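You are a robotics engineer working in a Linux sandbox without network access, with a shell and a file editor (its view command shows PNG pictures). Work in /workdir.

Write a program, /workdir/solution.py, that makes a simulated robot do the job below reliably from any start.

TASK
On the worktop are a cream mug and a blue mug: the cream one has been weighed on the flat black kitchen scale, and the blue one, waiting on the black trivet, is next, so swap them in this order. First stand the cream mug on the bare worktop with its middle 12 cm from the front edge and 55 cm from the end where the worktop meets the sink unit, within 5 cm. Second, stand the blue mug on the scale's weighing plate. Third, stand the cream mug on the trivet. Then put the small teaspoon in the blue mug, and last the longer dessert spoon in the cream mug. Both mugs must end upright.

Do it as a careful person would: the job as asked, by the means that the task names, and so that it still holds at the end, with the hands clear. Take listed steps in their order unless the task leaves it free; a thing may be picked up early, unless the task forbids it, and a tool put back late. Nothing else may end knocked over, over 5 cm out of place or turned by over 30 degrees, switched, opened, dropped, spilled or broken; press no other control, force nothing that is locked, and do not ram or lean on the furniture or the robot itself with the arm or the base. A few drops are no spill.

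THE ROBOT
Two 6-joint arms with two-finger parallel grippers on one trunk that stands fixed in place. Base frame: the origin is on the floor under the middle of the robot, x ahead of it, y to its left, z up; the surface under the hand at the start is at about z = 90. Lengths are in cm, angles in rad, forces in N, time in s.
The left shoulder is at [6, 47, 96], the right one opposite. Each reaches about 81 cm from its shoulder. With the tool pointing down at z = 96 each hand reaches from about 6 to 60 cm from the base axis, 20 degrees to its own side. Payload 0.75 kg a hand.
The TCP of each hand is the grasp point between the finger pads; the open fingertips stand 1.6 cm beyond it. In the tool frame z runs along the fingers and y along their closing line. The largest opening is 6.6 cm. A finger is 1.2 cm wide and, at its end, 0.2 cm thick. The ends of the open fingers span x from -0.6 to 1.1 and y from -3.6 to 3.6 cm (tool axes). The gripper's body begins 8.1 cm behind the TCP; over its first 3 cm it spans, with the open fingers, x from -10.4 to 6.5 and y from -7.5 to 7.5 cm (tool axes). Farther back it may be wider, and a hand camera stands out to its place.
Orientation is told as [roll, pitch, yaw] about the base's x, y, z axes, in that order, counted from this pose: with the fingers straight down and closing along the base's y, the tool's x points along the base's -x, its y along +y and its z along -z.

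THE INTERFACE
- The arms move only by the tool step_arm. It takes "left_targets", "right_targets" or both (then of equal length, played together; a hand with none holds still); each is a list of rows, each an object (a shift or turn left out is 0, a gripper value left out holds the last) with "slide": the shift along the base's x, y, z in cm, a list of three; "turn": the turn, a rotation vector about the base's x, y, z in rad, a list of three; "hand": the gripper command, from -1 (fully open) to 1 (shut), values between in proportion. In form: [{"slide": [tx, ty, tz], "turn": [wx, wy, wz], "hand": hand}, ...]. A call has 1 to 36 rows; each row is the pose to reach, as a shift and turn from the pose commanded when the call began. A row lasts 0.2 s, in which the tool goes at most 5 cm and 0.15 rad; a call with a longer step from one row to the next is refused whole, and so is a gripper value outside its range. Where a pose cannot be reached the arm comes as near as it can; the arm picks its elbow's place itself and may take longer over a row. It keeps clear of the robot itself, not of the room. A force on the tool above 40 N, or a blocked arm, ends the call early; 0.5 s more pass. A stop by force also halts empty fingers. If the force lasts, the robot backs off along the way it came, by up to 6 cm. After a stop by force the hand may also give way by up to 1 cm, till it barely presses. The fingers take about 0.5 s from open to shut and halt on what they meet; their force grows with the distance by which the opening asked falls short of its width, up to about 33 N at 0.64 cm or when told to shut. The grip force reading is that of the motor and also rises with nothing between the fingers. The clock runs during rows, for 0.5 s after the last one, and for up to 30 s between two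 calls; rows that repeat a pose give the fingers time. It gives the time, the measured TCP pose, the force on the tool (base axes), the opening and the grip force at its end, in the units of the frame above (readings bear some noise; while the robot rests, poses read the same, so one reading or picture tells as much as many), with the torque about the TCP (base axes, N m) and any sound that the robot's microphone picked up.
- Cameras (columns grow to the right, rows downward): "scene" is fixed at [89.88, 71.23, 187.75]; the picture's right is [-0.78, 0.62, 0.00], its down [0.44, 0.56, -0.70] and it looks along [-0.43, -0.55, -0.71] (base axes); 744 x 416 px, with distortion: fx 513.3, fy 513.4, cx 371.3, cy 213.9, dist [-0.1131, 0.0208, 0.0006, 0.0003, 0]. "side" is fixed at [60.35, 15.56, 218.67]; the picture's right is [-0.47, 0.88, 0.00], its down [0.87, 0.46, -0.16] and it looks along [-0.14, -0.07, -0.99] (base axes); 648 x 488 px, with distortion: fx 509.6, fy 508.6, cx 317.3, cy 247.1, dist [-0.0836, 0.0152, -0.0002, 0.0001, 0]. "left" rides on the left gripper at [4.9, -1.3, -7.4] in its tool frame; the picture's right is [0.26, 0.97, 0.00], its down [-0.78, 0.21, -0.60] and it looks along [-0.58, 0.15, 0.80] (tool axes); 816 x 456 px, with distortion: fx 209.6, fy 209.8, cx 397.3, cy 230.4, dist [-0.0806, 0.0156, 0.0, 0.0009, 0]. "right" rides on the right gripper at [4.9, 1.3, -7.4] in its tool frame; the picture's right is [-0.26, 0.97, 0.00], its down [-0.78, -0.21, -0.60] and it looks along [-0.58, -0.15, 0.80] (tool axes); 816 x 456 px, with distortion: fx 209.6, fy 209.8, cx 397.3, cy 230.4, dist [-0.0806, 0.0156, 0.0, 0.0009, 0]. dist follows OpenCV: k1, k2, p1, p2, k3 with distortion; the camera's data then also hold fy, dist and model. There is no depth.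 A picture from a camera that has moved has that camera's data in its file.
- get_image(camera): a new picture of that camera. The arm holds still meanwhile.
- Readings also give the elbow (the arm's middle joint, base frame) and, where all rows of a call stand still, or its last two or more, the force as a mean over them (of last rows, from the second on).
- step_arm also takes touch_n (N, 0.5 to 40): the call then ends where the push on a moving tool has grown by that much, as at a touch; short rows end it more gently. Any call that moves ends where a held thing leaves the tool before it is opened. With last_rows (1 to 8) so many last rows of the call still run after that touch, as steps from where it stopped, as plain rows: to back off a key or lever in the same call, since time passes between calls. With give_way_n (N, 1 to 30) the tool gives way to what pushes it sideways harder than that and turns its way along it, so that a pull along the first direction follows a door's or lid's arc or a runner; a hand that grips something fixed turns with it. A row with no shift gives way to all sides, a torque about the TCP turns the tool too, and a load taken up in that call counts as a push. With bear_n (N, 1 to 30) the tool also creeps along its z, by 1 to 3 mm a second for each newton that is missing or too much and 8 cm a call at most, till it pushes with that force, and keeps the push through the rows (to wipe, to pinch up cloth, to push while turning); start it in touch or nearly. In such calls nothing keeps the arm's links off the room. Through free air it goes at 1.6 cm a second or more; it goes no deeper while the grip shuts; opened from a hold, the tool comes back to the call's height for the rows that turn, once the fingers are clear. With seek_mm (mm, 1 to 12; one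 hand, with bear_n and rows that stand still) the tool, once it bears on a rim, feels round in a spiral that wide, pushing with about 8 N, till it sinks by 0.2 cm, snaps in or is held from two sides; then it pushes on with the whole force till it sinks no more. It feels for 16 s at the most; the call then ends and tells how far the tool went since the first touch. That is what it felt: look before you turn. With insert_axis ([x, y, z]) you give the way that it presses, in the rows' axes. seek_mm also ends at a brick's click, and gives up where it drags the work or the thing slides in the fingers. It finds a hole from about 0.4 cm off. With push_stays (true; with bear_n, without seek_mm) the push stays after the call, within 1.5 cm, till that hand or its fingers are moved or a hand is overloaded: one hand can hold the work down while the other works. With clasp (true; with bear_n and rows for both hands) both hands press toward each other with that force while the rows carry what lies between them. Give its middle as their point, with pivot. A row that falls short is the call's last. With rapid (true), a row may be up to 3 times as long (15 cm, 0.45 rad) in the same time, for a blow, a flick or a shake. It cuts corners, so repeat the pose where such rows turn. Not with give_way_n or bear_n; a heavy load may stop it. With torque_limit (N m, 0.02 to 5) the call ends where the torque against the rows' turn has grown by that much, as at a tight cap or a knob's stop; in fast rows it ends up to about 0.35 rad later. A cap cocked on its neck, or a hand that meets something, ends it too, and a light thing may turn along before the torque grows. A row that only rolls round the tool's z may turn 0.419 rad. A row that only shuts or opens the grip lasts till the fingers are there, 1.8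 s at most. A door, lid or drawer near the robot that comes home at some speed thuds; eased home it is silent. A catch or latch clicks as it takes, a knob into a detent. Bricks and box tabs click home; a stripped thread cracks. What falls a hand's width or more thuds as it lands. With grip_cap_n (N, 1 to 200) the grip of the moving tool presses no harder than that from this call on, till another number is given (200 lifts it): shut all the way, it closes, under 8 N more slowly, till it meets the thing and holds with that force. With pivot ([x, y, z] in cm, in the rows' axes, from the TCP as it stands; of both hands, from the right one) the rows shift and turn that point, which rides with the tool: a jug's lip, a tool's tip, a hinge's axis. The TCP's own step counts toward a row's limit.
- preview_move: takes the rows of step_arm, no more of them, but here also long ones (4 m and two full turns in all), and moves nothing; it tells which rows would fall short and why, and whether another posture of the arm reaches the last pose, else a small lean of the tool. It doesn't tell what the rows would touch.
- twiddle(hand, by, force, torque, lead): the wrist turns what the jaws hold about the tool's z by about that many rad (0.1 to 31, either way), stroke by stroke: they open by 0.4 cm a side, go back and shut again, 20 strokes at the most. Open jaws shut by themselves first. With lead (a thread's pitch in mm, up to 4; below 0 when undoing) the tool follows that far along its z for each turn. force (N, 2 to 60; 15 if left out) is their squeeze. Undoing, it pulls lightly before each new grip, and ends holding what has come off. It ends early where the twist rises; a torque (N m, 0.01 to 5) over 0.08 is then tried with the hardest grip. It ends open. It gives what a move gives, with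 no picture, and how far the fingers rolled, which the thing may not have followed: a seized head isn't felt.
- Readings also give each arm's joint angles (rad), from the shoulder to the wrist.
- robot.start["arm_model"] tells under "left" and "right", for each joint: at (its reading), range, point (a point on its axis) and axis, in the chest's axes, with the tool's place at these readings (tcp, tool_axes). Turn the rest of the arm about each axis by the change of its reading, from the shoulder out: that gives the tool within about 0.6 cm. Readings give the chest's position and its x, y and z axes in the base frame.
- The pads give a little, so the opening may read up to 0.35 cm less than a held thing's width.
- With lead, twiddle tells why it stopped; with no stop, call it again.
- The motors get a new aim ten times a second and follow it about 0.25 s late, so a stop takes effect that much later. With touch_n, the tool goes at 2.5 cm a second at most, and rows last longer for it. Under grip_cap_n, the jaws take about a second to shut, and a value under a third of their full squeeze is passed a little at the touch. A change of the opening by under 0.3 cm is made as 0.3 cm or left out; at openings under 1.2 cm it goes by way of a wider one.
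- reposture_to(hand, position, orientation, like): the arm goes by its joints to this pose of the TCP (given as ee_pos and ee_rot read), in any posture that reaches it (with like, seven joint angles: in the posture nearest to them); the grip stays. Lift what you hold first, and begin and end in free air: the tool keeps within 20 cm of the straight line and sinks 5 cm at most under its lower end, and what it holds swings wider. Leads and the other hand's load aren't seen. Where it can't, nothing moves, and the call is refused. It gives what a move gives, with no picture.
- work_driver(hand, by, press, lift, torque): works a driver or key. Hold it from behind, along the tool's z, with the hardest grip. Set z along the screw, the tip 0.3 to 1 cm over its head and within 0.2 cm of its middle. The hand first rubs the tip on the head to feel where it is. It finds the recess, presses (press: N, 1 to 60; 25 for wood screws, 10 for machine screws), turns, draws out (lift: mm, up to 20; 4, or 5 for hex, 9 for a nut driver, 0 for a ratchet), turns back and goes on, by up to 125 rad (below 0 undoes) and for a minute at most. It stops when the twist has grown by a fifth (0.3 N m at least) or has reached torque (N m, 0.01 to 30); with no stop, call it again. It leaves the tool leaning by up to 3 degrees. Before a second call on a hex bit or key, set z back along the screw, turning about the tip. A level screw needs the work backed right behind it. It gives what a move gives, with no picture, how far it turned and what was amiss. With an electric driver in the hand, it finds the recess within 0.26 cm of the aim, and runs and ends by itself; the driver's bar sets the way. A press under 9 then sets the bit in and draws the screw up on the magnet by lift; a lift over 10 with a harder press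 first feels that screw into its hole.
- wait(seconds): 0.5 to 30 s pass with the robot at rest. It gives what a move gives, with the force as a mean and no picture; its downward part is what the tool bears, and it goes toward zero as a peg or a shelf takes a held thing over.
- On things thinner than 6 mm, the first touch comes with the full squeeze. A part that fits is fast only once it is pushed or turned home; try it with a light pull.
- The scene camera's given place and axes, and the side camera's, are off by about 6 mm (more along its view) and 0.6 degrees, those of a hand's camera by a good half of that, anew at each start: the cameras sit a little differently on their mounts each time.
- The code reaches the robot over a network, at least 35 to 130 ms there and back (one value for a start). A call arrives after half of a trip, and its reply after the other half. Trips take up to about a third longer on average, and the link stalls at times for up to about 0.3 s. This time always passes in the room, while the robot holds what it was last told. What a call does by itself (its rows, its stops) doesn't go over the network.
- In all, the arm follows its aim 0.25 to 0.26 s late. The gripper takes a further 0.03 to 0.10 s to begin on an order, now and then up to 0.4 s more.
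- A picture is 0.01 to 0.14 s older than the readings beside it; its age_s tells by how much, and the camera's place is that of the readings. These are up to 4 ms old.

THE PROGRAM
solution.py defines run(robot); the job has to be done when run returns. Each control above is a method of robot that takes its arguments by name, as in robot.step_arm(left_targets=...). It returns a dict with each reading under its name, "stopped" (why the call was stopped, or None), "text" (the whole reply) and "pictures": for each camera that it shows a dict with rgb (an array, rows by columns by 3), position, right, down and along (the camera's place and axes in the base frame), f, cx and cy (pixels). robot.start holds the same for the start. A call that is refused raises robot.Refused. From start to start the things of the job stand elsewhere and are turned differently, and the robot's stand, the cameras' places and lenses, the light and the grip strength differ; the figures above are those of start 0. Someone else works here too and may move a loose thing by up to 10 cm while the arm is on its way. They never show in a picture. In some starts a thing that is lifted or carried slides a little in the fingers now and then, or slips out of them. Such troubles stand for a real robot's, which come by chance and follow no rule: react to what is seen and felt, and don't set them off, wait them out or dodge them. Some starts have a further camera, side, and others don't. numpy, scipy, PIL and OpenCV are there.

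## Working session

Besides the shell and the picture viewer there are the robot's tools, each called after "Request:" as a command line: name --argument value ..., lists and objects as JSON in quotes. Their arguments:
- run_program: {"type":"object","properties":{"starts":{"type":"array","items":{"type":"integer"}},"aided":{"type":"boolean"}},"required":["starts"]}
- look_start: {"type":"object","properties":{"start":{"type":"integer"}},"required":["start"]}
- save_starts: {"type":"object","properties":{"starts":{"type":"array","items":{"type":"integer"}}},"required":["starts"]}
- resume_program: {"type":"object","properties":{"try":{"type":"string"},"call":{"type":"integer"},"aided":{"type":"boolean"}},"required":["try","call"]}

Start 0 reads:
clock: 0.0
left_ee_pos: [30.04, 46.98, 115.82]
left_ee_rot: [0.002, 0.007, 0.0]
left_ft_force: [0.2, -0.7, 0.0]
left_torque: [0.02, 0.0, 0.01]
left_width: 6.6
left_grasp_force: 0.1
left_joint angles: [0.002, -0.335, 0.0, 1.585, -0.002, 1.901, 0.002]
left_elbow: [1.69, 46.98, 126.3]
right_ee_pos: [30.05, -46.98, 115.76]
right_ee_rot: [0.002, 0.009, -0.002]
right_ft_force: [0.6, 0.4, 0.3]
right_torque: [-0.01, -0.06, 0.0]
right_width: 6.6
right_grasp_force: 0.0
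right_joint angles: [0.0, -0.335, 0.0, 1.585, 0.002, 1.901, 0.002]
right_elbow: [1.79, -47.0, 126.29]
chest position: [0.0, -0.0, 96.0]
chest axes: [[1.0, 0.0, 0.0], [0.0, 1.0, 0.0], [0.0, 0.0, 1.0]]
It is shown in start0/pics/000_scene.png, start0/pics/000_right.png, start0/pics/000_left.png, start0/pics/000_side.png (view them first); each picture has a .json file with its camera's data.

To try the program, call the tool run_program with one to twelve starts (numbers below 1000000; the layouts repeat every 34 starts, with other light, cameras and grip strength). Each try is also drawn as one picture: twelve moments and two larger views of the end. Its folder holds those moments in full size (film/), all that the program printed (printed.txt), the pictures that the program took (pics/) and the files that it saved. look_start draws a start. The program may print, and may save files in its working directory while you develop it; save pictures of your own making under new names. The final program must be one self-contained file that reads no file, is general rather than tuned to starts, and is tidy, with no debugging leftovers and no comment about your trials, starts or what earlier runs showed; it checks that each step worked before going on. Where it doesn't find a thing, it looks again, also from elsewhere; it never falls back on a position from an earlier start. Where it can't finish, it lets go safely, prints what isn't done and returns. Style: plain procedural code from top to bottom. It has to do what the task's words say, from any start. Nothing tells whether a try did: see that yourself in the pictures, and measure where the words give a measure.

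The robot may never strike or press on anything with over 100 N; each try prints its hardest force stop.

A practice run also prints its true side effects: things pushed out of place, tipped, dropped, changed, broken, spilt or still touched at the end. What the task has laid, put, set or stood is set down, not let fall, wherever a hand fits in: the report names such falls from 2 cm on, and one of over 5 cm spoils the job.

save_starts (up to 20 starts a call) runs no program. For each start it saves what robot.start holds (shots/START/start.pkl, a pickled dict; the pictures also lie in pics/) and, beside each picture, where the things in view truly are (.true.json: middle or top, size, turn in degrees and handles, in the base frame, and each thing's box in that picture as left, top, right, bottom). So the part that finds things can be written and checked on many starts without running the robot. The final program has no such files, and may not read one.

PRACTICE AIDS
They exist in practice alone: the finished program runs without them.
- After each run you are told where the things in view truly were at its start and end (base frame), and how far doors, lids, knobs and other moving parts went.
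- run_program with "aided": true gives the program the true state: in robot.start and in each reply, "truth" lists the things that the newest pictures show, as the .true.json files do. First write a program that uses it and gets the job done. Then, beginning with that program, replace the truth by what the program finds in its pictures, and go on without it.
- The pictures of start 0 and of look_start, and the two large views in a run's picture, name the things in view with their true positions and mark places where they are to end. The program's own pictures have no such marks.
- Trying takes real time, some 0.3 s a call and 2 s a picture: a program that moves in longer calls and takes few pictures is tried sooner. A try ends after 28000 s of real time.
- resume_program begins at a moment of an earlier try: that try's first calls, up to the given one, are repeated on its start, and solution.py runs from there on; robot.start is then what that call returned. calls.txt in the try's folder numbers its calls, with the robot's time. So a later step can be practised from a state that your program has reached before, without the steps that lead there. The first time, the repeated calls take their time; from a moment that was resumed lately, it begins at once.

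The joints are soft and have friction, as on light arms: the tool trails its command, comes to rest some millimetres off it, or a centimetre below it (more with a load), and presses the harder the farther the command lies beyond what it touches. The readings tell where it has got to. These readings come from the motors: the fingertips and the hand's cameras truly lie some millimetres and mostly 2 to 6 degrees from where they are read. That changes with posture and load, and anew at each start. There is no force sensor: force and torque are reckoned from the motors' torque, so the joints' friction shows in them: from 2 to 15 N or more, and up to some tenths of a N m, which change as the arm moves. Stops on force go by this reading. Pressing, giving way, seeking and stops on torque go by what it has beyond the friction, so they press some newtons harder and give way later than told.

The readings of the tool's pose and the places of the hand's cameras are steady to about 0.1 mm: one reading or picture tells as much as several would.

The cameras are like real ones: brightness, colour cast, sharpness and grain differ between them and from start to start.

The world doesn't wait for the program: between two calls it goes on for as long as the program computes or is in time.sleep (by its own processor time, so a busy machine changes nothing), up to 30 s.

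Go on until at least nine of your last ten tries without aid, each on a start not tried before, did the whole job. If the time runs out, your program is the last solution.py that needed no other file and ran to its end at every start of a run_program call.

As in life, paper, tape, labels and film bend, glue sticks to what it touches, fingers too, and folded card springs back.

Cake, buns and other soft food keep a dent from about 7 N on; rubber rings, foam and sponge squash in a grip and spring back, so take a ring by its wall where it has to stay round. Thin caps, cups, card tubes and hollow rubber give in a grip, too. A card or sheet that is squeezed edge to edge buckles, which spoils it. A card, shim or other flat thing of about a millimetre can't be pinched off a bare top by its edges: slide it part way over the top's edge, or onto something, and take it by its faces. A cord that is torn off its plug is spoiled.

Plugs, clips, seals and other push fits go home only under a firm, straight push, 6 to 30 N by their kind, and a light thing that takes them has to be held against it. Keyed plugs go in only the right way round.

```bash
cd /workdir; ls -laR . | head -50; nproc; free -g; python3 -c "import cv2, scipy, numpy; print(cv2.__version__, scipy.__version__, numpy.__version__)"; python3 --version; pip list 2>/dev/null
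```

```text
.:
total 16
drwxr-xr-x  4 agent agent 4096 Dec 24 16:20 .
drwxr-xr-x 22 root  root  4096 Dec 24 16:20 ..
drwxr-xr-x  2 agent agent 4096 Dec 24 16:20 pics
drwxr-xr-x  3 agent agent 4096 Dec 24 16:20 start0

./pics:
total 8
drwxr-xr-x 2 agent agent 4096 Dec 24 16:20 .
drwxr-xr-x 4 agent agent 4096 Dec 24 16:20 ..

./start0:
total 12
drwxr-xr-x 3 agent agent 4096 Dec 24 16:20 .
drwxr-xr-x 4 agent agent 4096 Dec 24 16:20 ..
drwxr-xr-x 2 agent agent 4096 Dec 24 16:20 pics

./start0/pics:
total 2160
drwxr-xr-x 2 agent agent   4096 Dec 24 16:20 .
drwxr-xr-x 3 agent agent   4096 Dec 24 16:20 ..
-rw-r--r-- 1 agent agent    271 Jan  1  1970 000_left.json
-rw-r--r-- 1 agent agent 537071 Jan  1  1970 000_left.png
-rw-r--r-- 1 agent agent    271 Jan  1  1970 000_right.json
-rw-r--r-- 1 agent agent 592972 Jan  1  1970 000_right.png
-rw-r--r-- 1 agent agent    274 Jan  1  1970 000_scene.json
-rw-r--r-- 1 agent agent 489890 Jan  1  1970 000_scene.png
-rw-r--r-- 1 agent agent    273 Jan  1  1970 000_side.json
-rw-r--r-- 1 agent agent 557198 Jan  1  1970 000_side.png
2
               total        used        free      shared  buff/cache   available
Mem:               3           0           3           0           0           3
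Swap:              0           0           0
4.12.0 1.16.1 2.3.5
Python 3.13.15
```

View /workdir/start0/pics/000_scene.png

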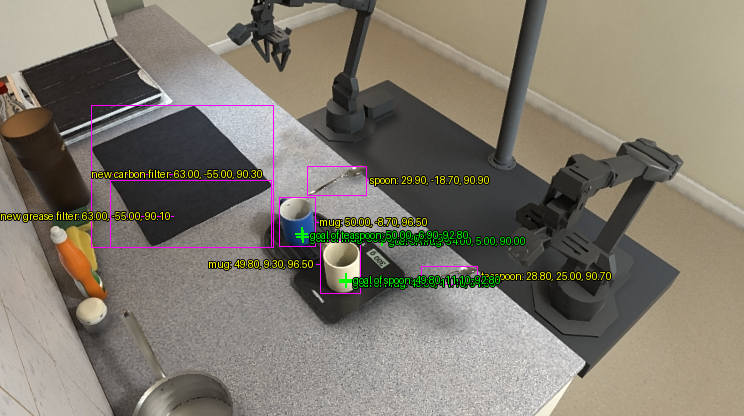

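View /workdir/start0/pics/000_side.png

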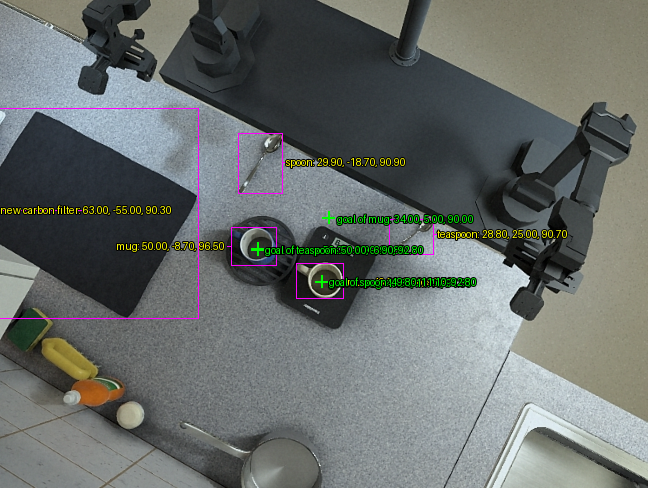

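View /workdir/start0/pics/000_left.png

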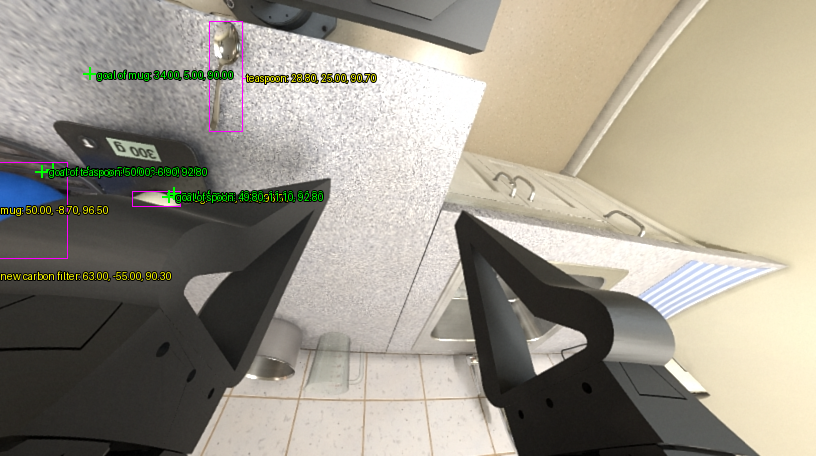

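View /workdir/start0/pics/000_right.png

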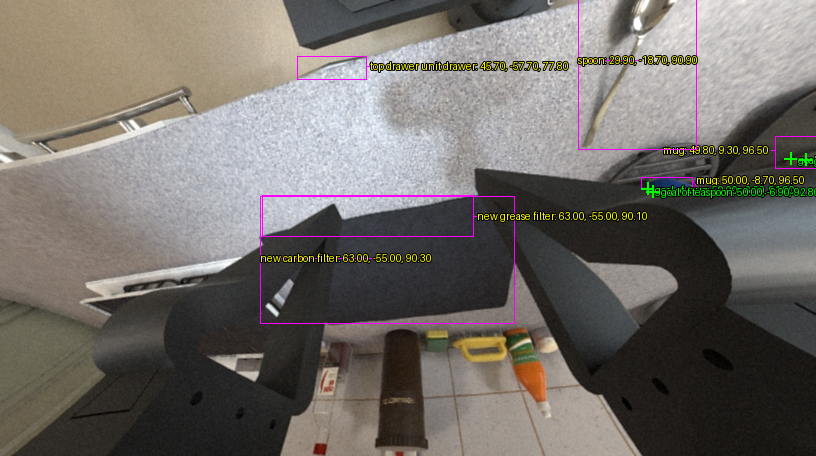

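Request:
save_starts --starts '[0,1,2,3,4,5,6,7,8,9,10,11,12,13,14,15,16,17,18,19]'

```text
shots/0: start.pkl, pics/000_scene.true.json, pics/000_right.true.json, pics/000_left.true.json, pics/000_side.true.json
shots/1: start.pkl, pics/000_scene.true.json, pics/000_right.true.json, pics/000_left.true.json, pics/000_side.true.json
shots/2: start.pkl, pics/000_scene.true.json, pics/000_right.true.json, pics/000_left.true.json, pics/000_side.true.json
shots/3: start.pkl, pics/000_scene.true.json, pics/000_right.true.json, pics/000_left.true.json, pics/000_side.true.json
shots/4: start.pkl, pics/000_scene.true.json, pics/000_right.true.json, pics/000_left.true.json, pics/000_side.true.json
shots/5: start.pkl, pics/000_scene.true.json, pics/000_right.true.json, pics/000_left.true.json, pics/000_side.true.json
shots/6: start.pkl, pics/000_scene.true.json, pics/000_right.true.json, pics/000_left.true.json, pics/000_side.true.json
shots/7: start.pkl, pics/000_scene.true.json, pics/000_right.true.json, pics/000_left.true.json, pics/000_side.true.json
shots/8: start.pkl, pics/000_scene.true.json, pics/000_right.true.json, pics/000_left.true.json, pics/000_side.true.json
shots/9: start.pkl, pics/000_scene.true.json, pics/000_right.true.json, pics/000_left.true.json, pics/000_side.true.json
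shots/10: start.pkl, pics/000_scene.true.json, pics/000_right.true.json, pics/000_left.true.json, pics/000_side.true.json
shots/11: start.pkl, pics/000_scene.true.json, pics/000_right.true.json, pics/000_left.true.json, pics/000_side.true.json
shots/12: start.pkl, pics/000_scene.true.json, pics/000_right.true.json, pics/000_left.true.json, pics/000_side.true.json
shots/13: start.pkl, pics/000_scene.true.json, pics/000_right.true.json, pics/000_left.true.json, pics/000_side.true.json
shots/14: start.pkl, pics/000_scene.true.json, pics/000_right.true.json, pics/000_left.true.json, pics/000_side.true.json
shots/15: start.pkl, pics/000_scene.true.json, pics/000_right.true.json, pics/000_left.true.json, pics/000_side.true.json
shots/16: start.pkl, pics/000_scene.true.json, pics/000_right.true.json, pics/000_left.true.json, pics/000_side.true.json
shots/17: start.pkl, pics/000_scene.true.json, pics/000_right.true.json, pics/000_left.true.json, pics/000_side.true.json
shots/18: start.pkl, pics/000_scene.true.json, pics/000_right.true.json, pics/000_left.true.json, pics/000_side.true.json
shots/19: start.pkl, pics/000_scene.true.json, pics/000_right.true.json, pics/000_left.true.json, pics/000_side.true.json
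```

```bash
cd /workdir; cat start0/pics/*.json; ls -R shots | head -40
```

```text
{"position": [25.24, 45.67, 123.32], "right": [-0.2562, 0.9667, 0.0028], "down": [0.7802, 0.2051, 0.5909], "along": [0.5707, 0.1536, -0.8067], "f": 209.6, "cx": 397.3, "cy": 230.4, "fy": 209.8, "dist": [-0.0806, 0.0156, 0.0, 0.0009, 0], "model": "radial", "age_s": 0.051}{"position": [25.27, -45.72, 123.07], "right": [0.2586, 0.966, -0.002], "down": [0.7804, -0.2077, 0.5898], "along": [0.5693, -0.154, -0.8075], "f": 209.6, "cx": 397.3, "cy": 230.4, "fy": 209.8, "dist": [-0.0806, 0.0156, 0.0, 0.0009, 0], "model": "radial", "age_s": 0.042}{"position": [89.88, 71.23, 187.75], "right": [-0.7839, 0.6209, 0.0], "down": [0.4438, 0.5603, -0.6994], "along": [-0.4342, -0.5482, -0.7148], "f": 513.3, "cx": 371.3, "cy": 213.9, "fy": 513.4, "dist": [-0.1131, 0.0208, 0.0006, 0.0003, 0], "model": "radial", "age_s": 0.041}{"position": [60.35, 15.56, 218.67], "right": [-0.4693, 0.883, 0.0], "down": [0.8722, 0.4636, -0.1562], "along": [-0.138, -0.0733, -0.9877], "f": 509.6, "cx": 317.3, "cy": 247.1, "fy": 508.6, "dist": [-0.0836, 0.0152, -0.0002, 0.0001, 0], "model": "radial", "age_s": 0.026}shots:
0
1
10
11
12
13
14
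15
16
17
18
19
2
3
4
5
6
7
8
9

shots/0:
pics
start.pkl

shots/0/pics:
000_left.json
000_left.png
000_left.true.json
000_right.json
000_right.png
000_right.true.json
000_scene.json
000_scene.png
000_scene.true.json
000_side.json
000_side.png
000_side.true.json
```

Request:
save_starts --starts '[20,21,22,23,24,25,26,27,28,29,30,31,32,33,34,35,36,37,38,39]'

```text
shots/20: start.pkl, pics/000_scene.true.json, pics/000_right.true.json, pics/000_left.true.json, pics/000_side.true.json
shots/21: start.pkl, pics/000_scene.true.json, pics/000_right.true.json, pics/000_left.true.json, pics/000_side.true.json
shots/22: start.pkl, pics/000_scene.true.json, pics/000_right.true.json, pics/000_left.true.json, pics/000_side.true.json
shots/23: start.pkl, pics/000_scene.true.json, pics/000_right.true.json, pics/000_left.true.json, pics/000_side.true.json
shots/24: start.pkl, pics/000_scene.true.json, pics/000_right.true.json, pics/000_left.true.json, pics/000_side.true.json
shots/25: start.pkl, pics/000_scene.true.json, pics/000_right.true.json, pics/000_left.true.json, pics/000_side.true.json
shots/26: start.pkl, pics/000_scene.true.json, pics/000_right.true.json, pics/000_left.true.json, pics/000_side.true.json
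shots/27: start.pkl, pics/000_scene.true.json, pics/000_right.true.json, pics/000_left.true.json, pics/000_side.true.json
shots/28: start.pkl, pics/000_scene.true.json, pics/000_right.true.json, pics/000_left.true.json, pics/000_side.true.json
shots/29: start.pkl, pics/000_scene.true.json, pics/000_right.true.json, pics/000_left.true.json, pics/000_side.true.json
shots/30: start.pkl, pics/000_scene.true.json, pics/000_right.true.json, pics/000_left.true.json, pics/000_side.true.json
shots/31: start.pkl, pics/000_scene.true.json, pics/000_right.true.json, pics/000_left.true.json, pics/000_side.true.json
shots/32: start.pkl, pics/000_scene.true.json, pics/000_right.true.json, pics/000_left.true.json, pics/000_side.true.json
shots/33: start.pkl, pics/000_scene.true.json, pics/000_right.true.json, pics/000_left.true.json, pics/000_side.true.json
shots/34: start.pkl, pics/000_scene.true.json, pics/000_right.true.json, pics/000_left.true.json, pics/000_side.true.json
shots/35: start.pkl, pics/000_scene.true.json, pics/000_right.true.json, pics/000_left.true.json, pics/000_side.true.json
shots/36: start.pkl, pics/000_scene.true.json, pics/000_right.true.json, pics/000_left.true.json, pics/000_side.true.json
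shots/37: start.pkl, pics/000_scene.true.json, pics/000_right.true.json, pics/000_left.true.json, pics/000_side.true.json
shots/38: start.pkl, pics/000_scene.true.json, pics/000_right.true.json, pics/000_left.true.json, pics/000_side.true.json
shots/39: start.pkl, pics/000_scene.true.json, pics/000_right.true.json, pics/000_left.true.json, pics/000_side.true.json
```

```bash
cd /workdir; python3 -m json.tool --compact shots/0/pics/000_scene.true.json; python3 - <<'E'
import pickle, numpy as np, pprint
s=pickle.load(open('shots/0/start.pkl','rb'))
for k,v in s.items():
    if k=='pictures':
        for c,p in v.items():
            print(c,{a:(b.shape if hasattr(b,'shape') and a=='rgb' else b) for a,b in p.items()})
    else: print(k, ':', v)
E
```

```text
{"time_s":0.0,"things":[{"name":"mug","centre":[49.8,9.3,96.5],"size":[11.6,7.8,9.5],"yaw":-90.0,"tilt":0,"foot_top_z":[91.8,101.3],"handles":[[49.8,3.9,97.3]],"box":[320,240,360,293]},{"name":"clear worktop end","top":[55.0,24.0,90.0],"size":[66.0,60.0],"yaw":-90.0},{"name":"mug","centre":[50.0,-8.7,96.5],"size":[11.6,7.8,9.5],"yaw":-90.0,"tilt":0,"foot_top_z":[91.8,101.3],"handles":[[50.0,-14.1,97.3]],"box":[279,197,315,246]},{"name":"kitchen scale pan","top":[49.8,11.1,91.8],"size":[14.6,14.0],"yaw":-90.0},{"name":"trivet","top":[50.0,-6.9,91.8],"size":[12.2,12.2],"yaw":-90.0},{"name":"teaspoon","centre":[28.8,25.0,90.7],"size":[14.0,2.9,1.4],"yaw":156.0,"tilt":0,"foot_top_z":[90.0,91.4],"handles":[[30.6,24.2,90.7]],"box":[421,266,477,284]},{"name":"spoon","centre":[29.9,-18.7,90.9],"size":[18.9,3.9,1.8],"yaw":174.0,"tilt":0,"foot_top_z":[90.0,91.8],"handles":[[32.5,-18.9,90.8]],"box":[307,166,366,195]},{"name":"new carbon filter","centre":[63.0,-55.0,90.3],"corners":[[80.9,-81.2,90.4],[81.0,-28.9,90.4],[45.1,-29.0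,90.4],[45.2,-81.2,90.4]],"top_z":90.5,"own_corners":[[45.1,-29.0,90.4],[45.2,-81.2,90.4],[80.9,-81.2,90.4],[81.0,-28.9,90.4]],"lies_open":1.0,"box":[91,105,273,247]},{"name":"top drawer unit drawer","centre":[45.7,-57.7,77.8],"handles":[[21.0,-57.7,79.6]],"moves":"slides","axis":[-1.0,0.0,0.0],"now":0.0,"shut_open":[0.0,47.5]},{"name":"new grease filter","centre":[63.0,-55.0,90.1],"corners":[[80.9,-81.2,90.1],[80.9,-28.9,90.1],[45.1,-29.0,90.1],[45.2,-81.2,90.1]],"top_z":90.2,"own_corners":[[45.1,-29.0,90.1],[45.2,-81.2,90.1],[80.9,-81.2,90.1],[80.9,-28.9,90.1]],"lies_open":1.0,"box":[110,180,271,247]}]}
stopped : None
text : clock: 0.0
left_ee_pos: [30.04, 46.98, 115.82]
left_ee_rot: [0.002, 0.007, 0.0]
left_ft_force: [0.2, -0.7, 0.0]
left_torque: [0.02, 0.0, 0.01]
left_width: 6.6
left_grasp_force: 0.1
left_joint angles: [0.002, -0.335, 0.0, 1.585, -0.002, 1.901, 0.002]
left_elbow: [1.69, 46.98, 126.3]
right_ee_pos: [30.05, -46.98, 115.76]
right_ee_rot: [0.002, 0.009, -0.002]
right_ft_force: [0.6, 0.4, 0.3]
right_torque: [-0.01, -0.06, 0.0]
right_width: 6.6
right_grasp_force: 0.0
right_joint angles: [0.0, -0.335, 0.0, 1.585, 0.002, 1.901, 0.002]
right_elbow: [1.79, -47.0, 126.29]
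chest position: [0.0, -0.0, 96.0]
chest axes: [[1.0, 0.0, 0.0], [0.0, 1.0, 0.0], [0.0, 0.0, 1.0]]
clock : 0.0
left_ee_pos : [30.04, 46.98, 115.82]
left_ee_rot : [0.002, 0.007, 0.0]
left_ft_force : [0.2, -0.7, 0.0]
left_torque : [0.02, 0.0, 0.01]
left_width : 6.6
left_grasp_force : 0.1
left_joint angles : [0.002, -0.335, 0.0, 1.585, -0.002, 1.901, 0.002]
left_elbow : [1.69, 46.98, 126.3]
right_ee_pos : [30.05, -46.98, 115.76]
right_ee_rot : [0.002, 0.009, -0.002]
right_ft_force : [0.6, 0.4, 0.3]
right_torque : [-0.01, -0.06, 0.0]
right_width : 6.6
right_grasp_force : 0.0
right_joint angles : [0.0, -0.335, 0.0, 1.585, 0.002, 1.901, 0.002]
right_elbow : [1.79, -47.0, 126.29]
chest position : [0.0, -0.0, 96.0]
chest axes : [[1.0, 0.0, 0.0], [0.0, 1.0, 0.0], [0.0, 0.0, 1.0]]
scene {'position': array([ 89.88,  71.23, 187.75]), 'right': array([-0.7839,  0.6209,  0.    ]), 'down': array([ 0.4438,  0.5603, -0.6994]), 'along': array([-0.4342, -0.5482, -0.7148]), 'f': 513.3, 'cx': 371.3, 'cy': 213.9, 'fy': 513.4, 'dist': array([-0.1131,  0.0208,  0.0006,  0.0003,  0.    ]), 'model': 'radial', 'age_s': 0.041, 'rgb': (416, 744, 3)}
right {'position': array([ 25.27, -45.72, 123.07]), 'right': array([ 0.2586,  0.966 , -0.002 ]), 'down': array([ 0.7804, -0.2077,  0.5898]), 'along': array([ 0.5693, -0.154 , -0.8075]), 'f': 209.6, 'cx': 397.3, 'cy': 230.4, 'fy': 209.8, 'dist': array([-0.0806,  0.0156,  0.    ,  0.0009,  0.    ]), 'model': 'radial', 'age_s': 0.042, 'rgb': (456, 816, 3)}
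left {'position': array([ 25.24,  45.67, 123.32]), 'right': array([-0.2562,  0.9667,  0.0028]), 'down': array([0.7802, 0.2051, 0.5909]), 'along': array([ 0.5707,  0.1536, -0.8067]), 'f': 209.6, 'cx': 397.3, 'cy': 230.4, 'fy': 209.8, 'dist': array([-0.0806,  0.0156,  0.    ,  0.0009,  0.    ]), 'model': 'radial', 'age_s': 0.051, 'rgb': (456, 816, 3)}
side {'position': array([ 60.35,  15.56, 218.67]), 'right': array([-0.4693,  0.883 ,  0.    ]), 'down': array([ 0.8722,  0.4636, -0.1562]), 'along': array([-0.138 , -0.0733, -0.9877]), 'f': 509.6, 'cx': 317.3, 'cy': 247.1, 'fy': 508.6, 'dist': array([-0.0836,  0.0152, -0.0002,  0.0001,  0.    ]), 'model': 'radial', 'age_s': 0.026, 'rgb': (488, 648, 3)}
arm_model : {'left': {'at': [0.00209, -0.33545, 0.0, 1.58389, -0.00157, 1.90136, 0.00122], 'range': [[-3.05433, 3.05433], [-1.81514, 1.22173], [0.0, 0.0], [0.03491, 3.10669], [-3.05433, 3.05433], [-1.8326, 2.19911], [-3.05433, 3.05433]], 'point': [[6.0, 47.0, -4.81], [6.0, 47.0, 0.0], [6.0, 47.0, 0.0], [1.75, 47.01, 30.29], [20.72, 46.97, 36.62], [30.2, 46.95, 39.79], [30.12, 46.97, 29.32]], 'axis': [[0.0, 0.0, -1.0], [0.0021, 1.0, 0.0], [0.0, 0.0, 0.0], [0.0021, 1.0, 0.0], [-0.9485, 0.002, -0.3167], [0.0016, 1.0, 0.0015], [0.0083, -0.0016, 1.0]], 'slides': [False, False, False, False, False, False, False], 'tcp': [30.05, 46.98, 19.82], 'tool_axes': [[-1.0, -0.0004, 0.0075], [-0.0004, 1.0, 0.0016], [-0.0075, 0.0016, -1.0]]}, 'right': {'at': [-0.00017, -0.33458, 0.0, 1.58458, 0.00105, 1.90084, 0.00175], 'range': [[-3.05433, 3.05433], [-1.81514, 1.22173], [0.0, 0.0], [0.03491, 3.10669], [-3.05433, 3.05433], [-1.8326, 2.19911], [-3.05433, 3.05433]], 'point': [[6.0, -47.0, -4.8], [6.0, -47.0, 0.0], [6.0, -47.0, 0.0], [1.77, -47.0, 30.29], [20.75, -47.0, 36.6], [30.24, -47.0, 39.75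], [30.14, -46.99, 29.28]], 'axis': [[0.0, 0.0, 1.0], [0.0001, 1.0, 0.0], [0.0, 0.0, 0.0], [0.0001, 1.0, 0.0], [0.949, -0.0001, 0.3154], [-0.0002, 1.0, 0.001], [-0.0092, 0.001, -1.0]], 'slides': [False, False, False, False, False, False, False], 'tcp': [30.06, -46.98, 19.78], 'tool_axes': [[-1.0, 0.0022, 0.0084], [0.0022, 1.0, 0.001], [-0.0084, 0.001, -1.0]]}}
```

```bash
cd /workdir; python3 - <<'E'
import pickle, numpy as np, json, glob, os
for s in range(40):
    st=pickle.load(open(f'shots/{s}/start.pkl','rb'))
    things={}
    for f in glob.glob(f'shots/{s}/pics/*.true.json'):
        for t in json.load(open(f))['things']:
            key=(t['name'],tuple(t.get('centre',t.get('top',[0]))))
            things[key]=t
    out=[]
    for (n,c),t in sorted(things.items()):
        if n in('mug','teaspoon','spoon','trivet','kitchen scale pan','clear worktop end'):
            out.append(f"{n[:6]}{list(c)}y{t['yaw']:.0f}")
    print(s, list(st['pictures'].keys()), ' '.join(out))
E
```

```text
0 ['scene', 'right', 'left', 'side'] clear [55.0, 24.0, 90.0]y-90 kitche[49.8, 11.1, 91.8]y-90 mug[49.8, 9.3, 96.5]y-90 mug[50.0, -8.7, 96.5]y-90 spoon[29.9, -18.7, 90.9]y174 teaspo[28.8, 25.0, 90.7]y156 trivet[50.0, -6.9, 91.8]y-90
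1 ['scene', 'right', 'left', 'side'] clear [55.0, 24.0, 90.0]y-90 kitche[49.8, 7.1, 91.8]y-90 mug[49.8, 5.3, 96.5]y-90 mug[50.0, -12.7, 96.5]y-90 spoon[28.1, -17.9, 90.9]y-111 teaspo[27.0, 21.6, 90.7]y73 trivet[50.0, -10.9, 91.8]y-90
2 ['scene', 'right', 'left', 'side'] clear [60.0, 4.0, 90.0]y-90 kitche[54.8, 0.2, 91.8]y-90 mug[54.8, -1.6, 96.5]y-90 mug[55.0, -19.6, 96.5]y-90 spoon[34.3, -38.4, 90.9]y27 teaspo[31.9, 21.0, 90.7]y132 trivet[55.0, -17.8, 90.9]y-90 trivet[55.0, -17.8, 91.8]y-90
3 ['scene', 'right', 'left', 'side'] clear [60.0, 9.0, 90.0]y-90 kitche[54.8, 4.4, 91.8]y-90 mug[54.8, 2.6, 96.5]y-90 mug[55.0, -15.4, 96.5]y-90 spoon[35.5, -28.5, 90.9]y-134 teaspo[39.3, 21.4, 90.7]y-87 trivet[55.0, -13.6, 90.9]y-90 trivet[55.0, -13.6, 91.8]y-90
4 ['scene', 'right', 'left', 'side'] clear [55.0, 14.0, 90.0]y-90 kitche[49.8, 10.3, 91.8]y-90 mug[49.8, 8.5, 96.5]y-90 mug[50.0, -9.5, 96.5]y-90 spoon[28.4, -28.8, 90.9]y60 teaspo[32.6, 28.8, 90.7]y128 trivet[50.0, -7.7, 91.8]y-90
5 ['scene', 'right', 'left', 'side'] clear [60.0, 19.0, 90.0]y-90 kitche[54.8, 12.4, 91.8]y-90 mug[54.8, 10.6, 96.5]y-90 mug[55.0, -7.4, 96.5]y-90 spoon[36.4, -23.4, 90.9]y0 teaspo[41.3, 32.4, 90.7]y-4 trivet[55.0, -5.6, 91.8]y-90
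6 ['scene', 'right', 'left', 'side'] clear [55.0, 4.0, 90.0]y-90 kitche[49.8, -8.6, 91.8]y-90 mug[49.8, -10.4, 96.5]y-90 mug[50.0, -28.4, 96.5]y-90 spoon[29.5, -33.5, 90.9]y28 teaspo[29.0, 4.8, 90.7]y168 trivet[50.0, -26.6, 90.9]y-90 trivet[50.0, -26.6, 91.8]y-90
7 ['scene', 'right', 'left', 'side'] clear [60.0, 9.0, 90.0]y-90 kitche[54.8, -6.9, 91.8]y-90 mug[54.8, -8.7, 96.5]y-90 mug[55.0, -26.7, 96.5]y-90 spoon[38.7, -45.3, 90.9]y-131 teaspo[33.2, 5.0, 90.7]y26 trivet[55.0, -24.9, 90.9]y-90 trivet[55.0, -24.9, 91.8]y-90
8 ['scene', 'right', 'left', 'side'] clear [65.0, 9.0, 90.0]y-90 kitche[59.8, -4.7, 91.8]y-90 mug[59.8, -6.5, 96.5]y-90 mug[60.0, -24.5, 96.5]y-90 spoon[41.7, -39.1, 90.9]y-180 teaspo[40.9, 17.9, 90.7]y-156 trivet[60.0, -22.7, 90.9]y-90 trivet[60.0, -22.7, 91.8]y-90
9 ['scene', 'right', 'left', 'side'] clear [55.0, 14.0, 90.0]y-90 kitche[49.8, 10.1, 91.8]y-90 mug[49.8, 8.3, 96.5]y-90 mug[50.0, -9.7, 96.5]y-90 spoon[29.4, -33.1, 90.9]y34 teaspo[25.9, 17.9, 90.7]y86 trivet[50.0, -7.9, 90.9]y-90 trivet[50.0, -7.9, 91.8]y-90
10 ['scene', 'right', 'left', 'side'] clear [55.0, 24.0, 90.0]y-90 kitche[49.8, 7.6, 91.8]y-90 mug[49.8, 5.8, 96.5]y-90 mug[50.0, -12.2, 96.5]y-90 spoon[35.1, -23.5, 90.9]y-84 teaspo[32.5, 26.1, 90.7]y-122 trivet[50.0, -10.4, 90.9]y-90 trivet[50.0, -10.4, 91.8]y-90
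11 ['scene', 'right', 'left', 'side'] clear [55.0, 24.0, 90.0]y-90 kitche[49.8, 9.8, 91.8]y-90 mug[49.8, 8.0, 96.5]y-90 mug[50.0, -10.0, 96.5]y-90 spoon[30.9, -16.5, 90.9]y67 teaspo[34.6, 27.7, 90.7]y57 trivet[50.0, -8.2, 91.8]y-90
12 ['scene', 'right', 'left', 'side'] clear [65.0, 9.0, 90.0]y-90 kitche[59.8, -6.1, 91.8]y-90 mug[59.8, -7.9, 96.5]y-90 mug[60.0, -25.9, 96.5]y-90 spoon[38.7, -28.4, 90.9]y90 teaspo[37.6, 14.5, 90.7]y-79 trivet[60.0, -24.1, 90.9]y-90 trivet[60.0, -24.1, 91.8]y-90
13 ['scene', 'right', 'left', 'side'] clear [55.0, 4.0, 90.0]y-90 kitche[49.8, -8.9, 91.8]y-90 mug[49.8, -10.7, 96.5]y-90 mug[50.0, -28.7, 96.5]y-90 spoon[29.6, -31.7, 90.9]y84 teaspo[30.8, 9.7, 90.7]y-170 trivet[50.0, -26.9, 90.9]y-90 trivet[50.0, -26.9, 91.8]y-90
14 ['scene', 'right', 'left', 'side'] clear [55.0, 24.0, 90.0]y-90 kitche[49.8, 5.8, 91.8]y-90 mug[49.8, 4.0, 96.5]y-90 mug[50.0, -14.0, 96.5]y-90 spoon[34.1, -23.3, 90.9]y-68 teaspo[25.1, 20.3, 90.7]y80 trivet[50.0, -12.2, 91.8]y-90
15 ['scene', 'right', 'left', 'side'] clear [60.0, 29.0, 90.0]y-90 kitche[54.8, 10.8, 91.8]y-90 mug[54.8, 9.0, 96.5]y-90 mug[55.0, -9.0, 96.5]y-90 spoon[35.0, -30.2, 90.9]y149 teaspo[40.6, 26.1, 90.7]y143 trivet[55.0, -7.2, 91.8]y-90
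16 ['scene', 'right', 'left', 'side'] clear [55.0, 24.0, 90.0]y-90 kitche[49.8, 9.9, 91.8]y-90 mug[49.8, 8.1, 96.5]y-90 mug[50.0, -9.9, 96.5]y-90 spoon[33.2, -31.1, 90.9]y-169 teaspo[38.1, 27.0, 90.7]y-163 trivet[50.0, -8.1, 91.8]y-90
17 ['scene', 'right', 'left', 'side'] clear [55.0, 24.0, 90.0]y-90 kitche[49.8, 9.3, 91.8]y-90 mug[49.8, 7.5, 96.5]y-90 mug[50.0, -10.5, 96.5]y-90 spoon[29.0, -25.4, 90.9]y-37 teaspo[34.4, 27.0, 90.7]y14 trivet[50.0, -8.7, 91.8]y-90
18 ['scene', 'right', 'left', 'side'] clear [55.0, 24.0, 90.0]y-90 kitche[49.8, 10.3, 91.8]y-90 mug[49.8, 8.5, 96.5]y-90 mug[50.0, -9.5, 96.5]y-90 spoon[33.5, -31.2, 90.9]y8 teaspo[26.3, 25.1, 90.7]y-105 trivet[50.0, -7.7, 91.8]y-90
19 ['scene', 'right', 'left', 'side'] clear [55.0, 14.0, 90.0]y-90 kitche[49.8, 8.6, 91.8]y-90 mug[49.8, 6.8, 96.5]y-90 mug[50.0, -11.2, 96.5]y-90 spoon[31.0, -26.0, 90.9]y-110 teaspo[31.0, 21.2, 90.7]y73 trivet[50.0, -9.4, 91.8]y-90
20 ['scene', 'right', 'left', 'side'] clear [60.0, 29.0, 90.0]y-90 kitche[54.8, 10.2, 91.8]y-90 mug[54.8, 8.4, 96.5]y-90 mug[55.0, -9.6, 96.5]y-90 spoon[33.7, -25.2, 90.9]y59 teaspo[35.7, 29.8, 90.7]y156 trivet[55.0, -7.8, 91.8]y-90
21 ['scene', 'right', 'left', 'side'] clear [55.0, 9.0, 90.0]y-90 kitche[49.8, 3.2, 91.8]y-90 mug[49.8, 1.4, 96.5]y-90 mug[50.0, -16.6, 96.5]y-90 spoon[34.0, -36.3, 90.9]y15 teaspo[36.0, 18.8, 90.7]y42 trivet[50.0, -14.8, 90.9]y-90 trivet[50.0, -14.8, 91.8]y-90
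22 ['scene', 'right', 'left', 'side'] clear [60.0, 14.0, 90.0]y-90 kitche[54.8, -2.4, 91.8]y-90 mug[54.8, -4.2, 96.5]y-90 mug[55.0, -22.2, 96.5]y-90 spoon[32.3, -39.2, 90.9]y94 teaspo[32.0, 20.3, 90.7]y55 trivet[55.0, -20.4, 90.9]y-90 trivet[55.0, -20.4, 91.8]y-90
23 ['scene', 'right', 'left', 'side'] clear [55.0, 14.0, 90.0]y-90 kitche[49.8, 9.5, 91.8]y-90 mug[49.8, 7.7, 96.5]y-90 mug[50.0, -10.3, 96.5]y-90 spoon[30.8, -29.7, 90.9]y-53 teaspo[28.3, 27.4, 90.7]y134 trivet[50.0, -8.5, 91.8]y-90
24 ['scene', 'right', 'left', 'side'] clear [60.0, 14.0, 90.0]y-90 kitche[54.8, 8.2, 91.8]y-90 mug[54.8, 6.4, 96.5]y-90 mug[55.0, -11.6, 96.5]y-90 spoon[32.6, -28.0, 90.9]y-80 teaspo[34.7, 20.6, 90.7]y-111 trivet[55.0, -9.8, 90.9]y-90 trivet[55.0, -9.8, 91.8]y-90
25 ['scene', 'right', 'left', 'side'] clear [55.0, 14.0, 90.0]y-90 kitche[49.8, 7.9, 91.8]y-90 mug[49.8, 6.1, 96.5]y-90 mug[50.0, -11.9, 96.5]y-90 spoon[35.5, -21.9, 90.9]y96 teaspo[28.4, 5.9, 90.7]y-18 trivet[50.0, -10.1, 91.8]y-90
26 ['scene', 'right', 'left', 'side'] clear [55.0, 24.0, 90.0]y-90 kitche[49.8, 10.9, 91.8]y-90 mug[49.8, 9.1, 96.5]y-90 mug[50.0, -8.9, 96.5]y-90 spoon[32.4, -27.4, 90.9]y22 teaspo[28.0, 22.6, 90.7]y-139 trivet[50.0, -7.1, 90.9]y-90 trivet[50.0, -7.1, 91.8]y-90
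27 ['scene', 'right', 'left', 'side'] clear [55.0, 24.0, 90.0]y-90 kitche[49.8, 5.7, 91.8]y-90 mug[49.8, 3.9, 96.5]y-90 mug[50.0, -14.1, 96.5]y-90 spoon[32.1, -27.0, 90.9]y69 teaspo[33.2, 20.0, 90.7]y-19 trivet[50.0, -12.3, 90.9]y-90 trivet[50.0, -12.3, 91.8]y-90
28 ['scene', 'right', 'left', 'side'] clear [55.0, 14.0, 90.0]y-90 kitche[49.8, 0.8, 91.8]y-90 mug[49.8, -1.0, 96.5]y-90 mug[50.0, -19.0, 96.5]y-90 spoon[28.6, -34.2, 90.9]y78 teaspo[31.7, 23.2, 90.7]y-123 trivet[50.0, -17.2, 90.9]y-90 trivet[50.0, -17.2, 91.8]y-90
29 ['scene', 'right', 'left', 'side'] clear [55.0, 24.0, 90.0]y-90 kitche[49.8, 6.0, 91.8]y-90 mug[49.8, 4.2, 96.5]y-90 mug[50.0, -13.8, 96.5]y-90 spoon[27.6, -27.9, 90.9]y-131 teaspo[39.6, 22.7, 90.7]y-2 trivet[50.0, -12.0, 91.8]y-90
30 ['scene', 'right', 'left', 'side'] clear [60.0, 9.0, 90.0]y-90 kitche[54.8, -4.0, 91.8]y-90 mug[54.8, -5.8, 96.5]y-90 mug[55.0, -23.8, 96.5]y-90 spoon[32.2, -34.2, 90.9]y72 teaspo[33.4, 4.0, 90.7]y179 trivet[55.0, -22.0, 90.9]y-90 trivet[55.0, -22.0, 91.8]y-90
31 ['scene', 'right', 'left', 'side'] clear [55.0, 14.0, 90.0]y-90 kitche[49.8, -3.0, 91.8]y-90 mug[49.8, -4.8, 96.5]y-90 mug[50.0, -22.8, 96.5]y-90 spoon[27.6, -23.6, 90.9]y89 teaspo[26.5, 11.5, 90.7]y110 trivet[50.0, -21.0, 90.9]y-90 trivet[50.0, -21.0, 91.8]y-90
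32 ['scene', 'right', 'left', 'side'] clear [60.0, 29.0, 90.0]y-90 kitche[54.8, 10.6, 91.8]y-90 mug[54.8, 8.8, 96.5]y-90 mug[55.0, -9.2, 96.5]y-90 spoon[35.7, -29.4, 90.9]y-106 teaspo[37.6, 25.4, 90.7]y-167 trivet[55.0, -7.4, 91.8]y-90
33 ['scene', 'right', 'left', 'side'] clear [55.0, 9.0, 90.0]y-90 kitche[49.8, -5.7, 91.8]y-90 mug[49.8, -7.5, 96.5]y-90 mug[50.0, -25.5, 96.5]y-90 spoon[25.4, -43.5, 90.9]y-92 teaspo[29.3, 13.0, 90.7]y-35 trivet[50.0, -23.7, 90.9]y-90 trivet[50.0, -23.7, 91.8]y-90
34 ['scene', 'right', 'left', 'side'] clear [55.0, 24.0, 90.0]y-90 kitche[49.8, 11.1, 91.8]y-90 mug[49.8, 9.3, 96.5]y-90 mug[50.0, -8.7, 96.5]y-90 spoon[29.9, -18.7, 90.9]y174 teaspo[28.8, 25.0, 90.7]y156 trivet[50.0, -6.9, 91.8]y-90
35 ['scene', 'right', 'left', 'side'] clear [55.0, 24.0, 90.0]y-90 kitche[49.8, 7.1, 91.8]y-90 mug[49.8, 5.3, 96.5]y-90 mug[50.0, -12.7, 96.5]y-90 spoon[28.1, -17.9, 90.9]y-111 teaspo[27.0, 21.6, 90.7]y73 trivet[50.0, -10.9, 91.8]y-90
36 ['scene', 'right', 'left', 'side'] clear [60.0, 4.0, 90.0]y-90 kitche[54.8, 0.2, 91.8]y-90 mug[54.8, -1.6, 96.5]y-90 mug[55.0, -19.6, 96.5]y-90 spoon[34.3, -38.4, 90.9]y27 teaspo[31.9, 21.0, 90.7]y132 trivet[55.0, -17.8, 90.9]y-90 trivet[55.0, -17.8, 91.8]y-90
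37 ['scene', 'right', 'left', 'side'] clear [60.0, 9.0, 90.0]y-90 kitche[54.8, 4.4, 91.8]y-90 mug[54.8, 2.6, 96.5]y-90 mug[55.0, -15.4, 96.5]y-90 spoon[35.5, -28.5, 90.9]y-134 teaspo[39.3, 21.4, 90.7]y-87 trivet[55.0, -13.6, 90.9]y-90 trivet[55.0, -13.6, 91.8]y-90
38 ['scene', 'right', 'left', 'side'] clear [55.0, 14.0, 90.0]y-90 kitche[49.8, 10.3, 91.8]y-90 mug[49.8, 8.5, 96.5]y-90 mug[50.0, -9.5, 96.5]y-90 spoon[28.4, -28.8, 90.9]y60 teaspo[32.6, 28.8, 90.7]y128 trivet[50.0, -7.7, 90.9]y-90 trivet[50.0, -7.7, 91.8]y-90
39 ['scene', 'right', 'left', 'side'] clear [60.0, 19.0, 90.0]y-90 kitche[54.8, 12.4, 91.8]y-90 mug[54.8, 10.6, 96.5]y-90 mug[55.0, -7.4, 96.5]y-90 spoon[36.4, -23.4, 90.9]y0 teaspo[41.3, 32.4, 90.7]y-4 trivet[55.0, -5.6, 91.8]y-90
```

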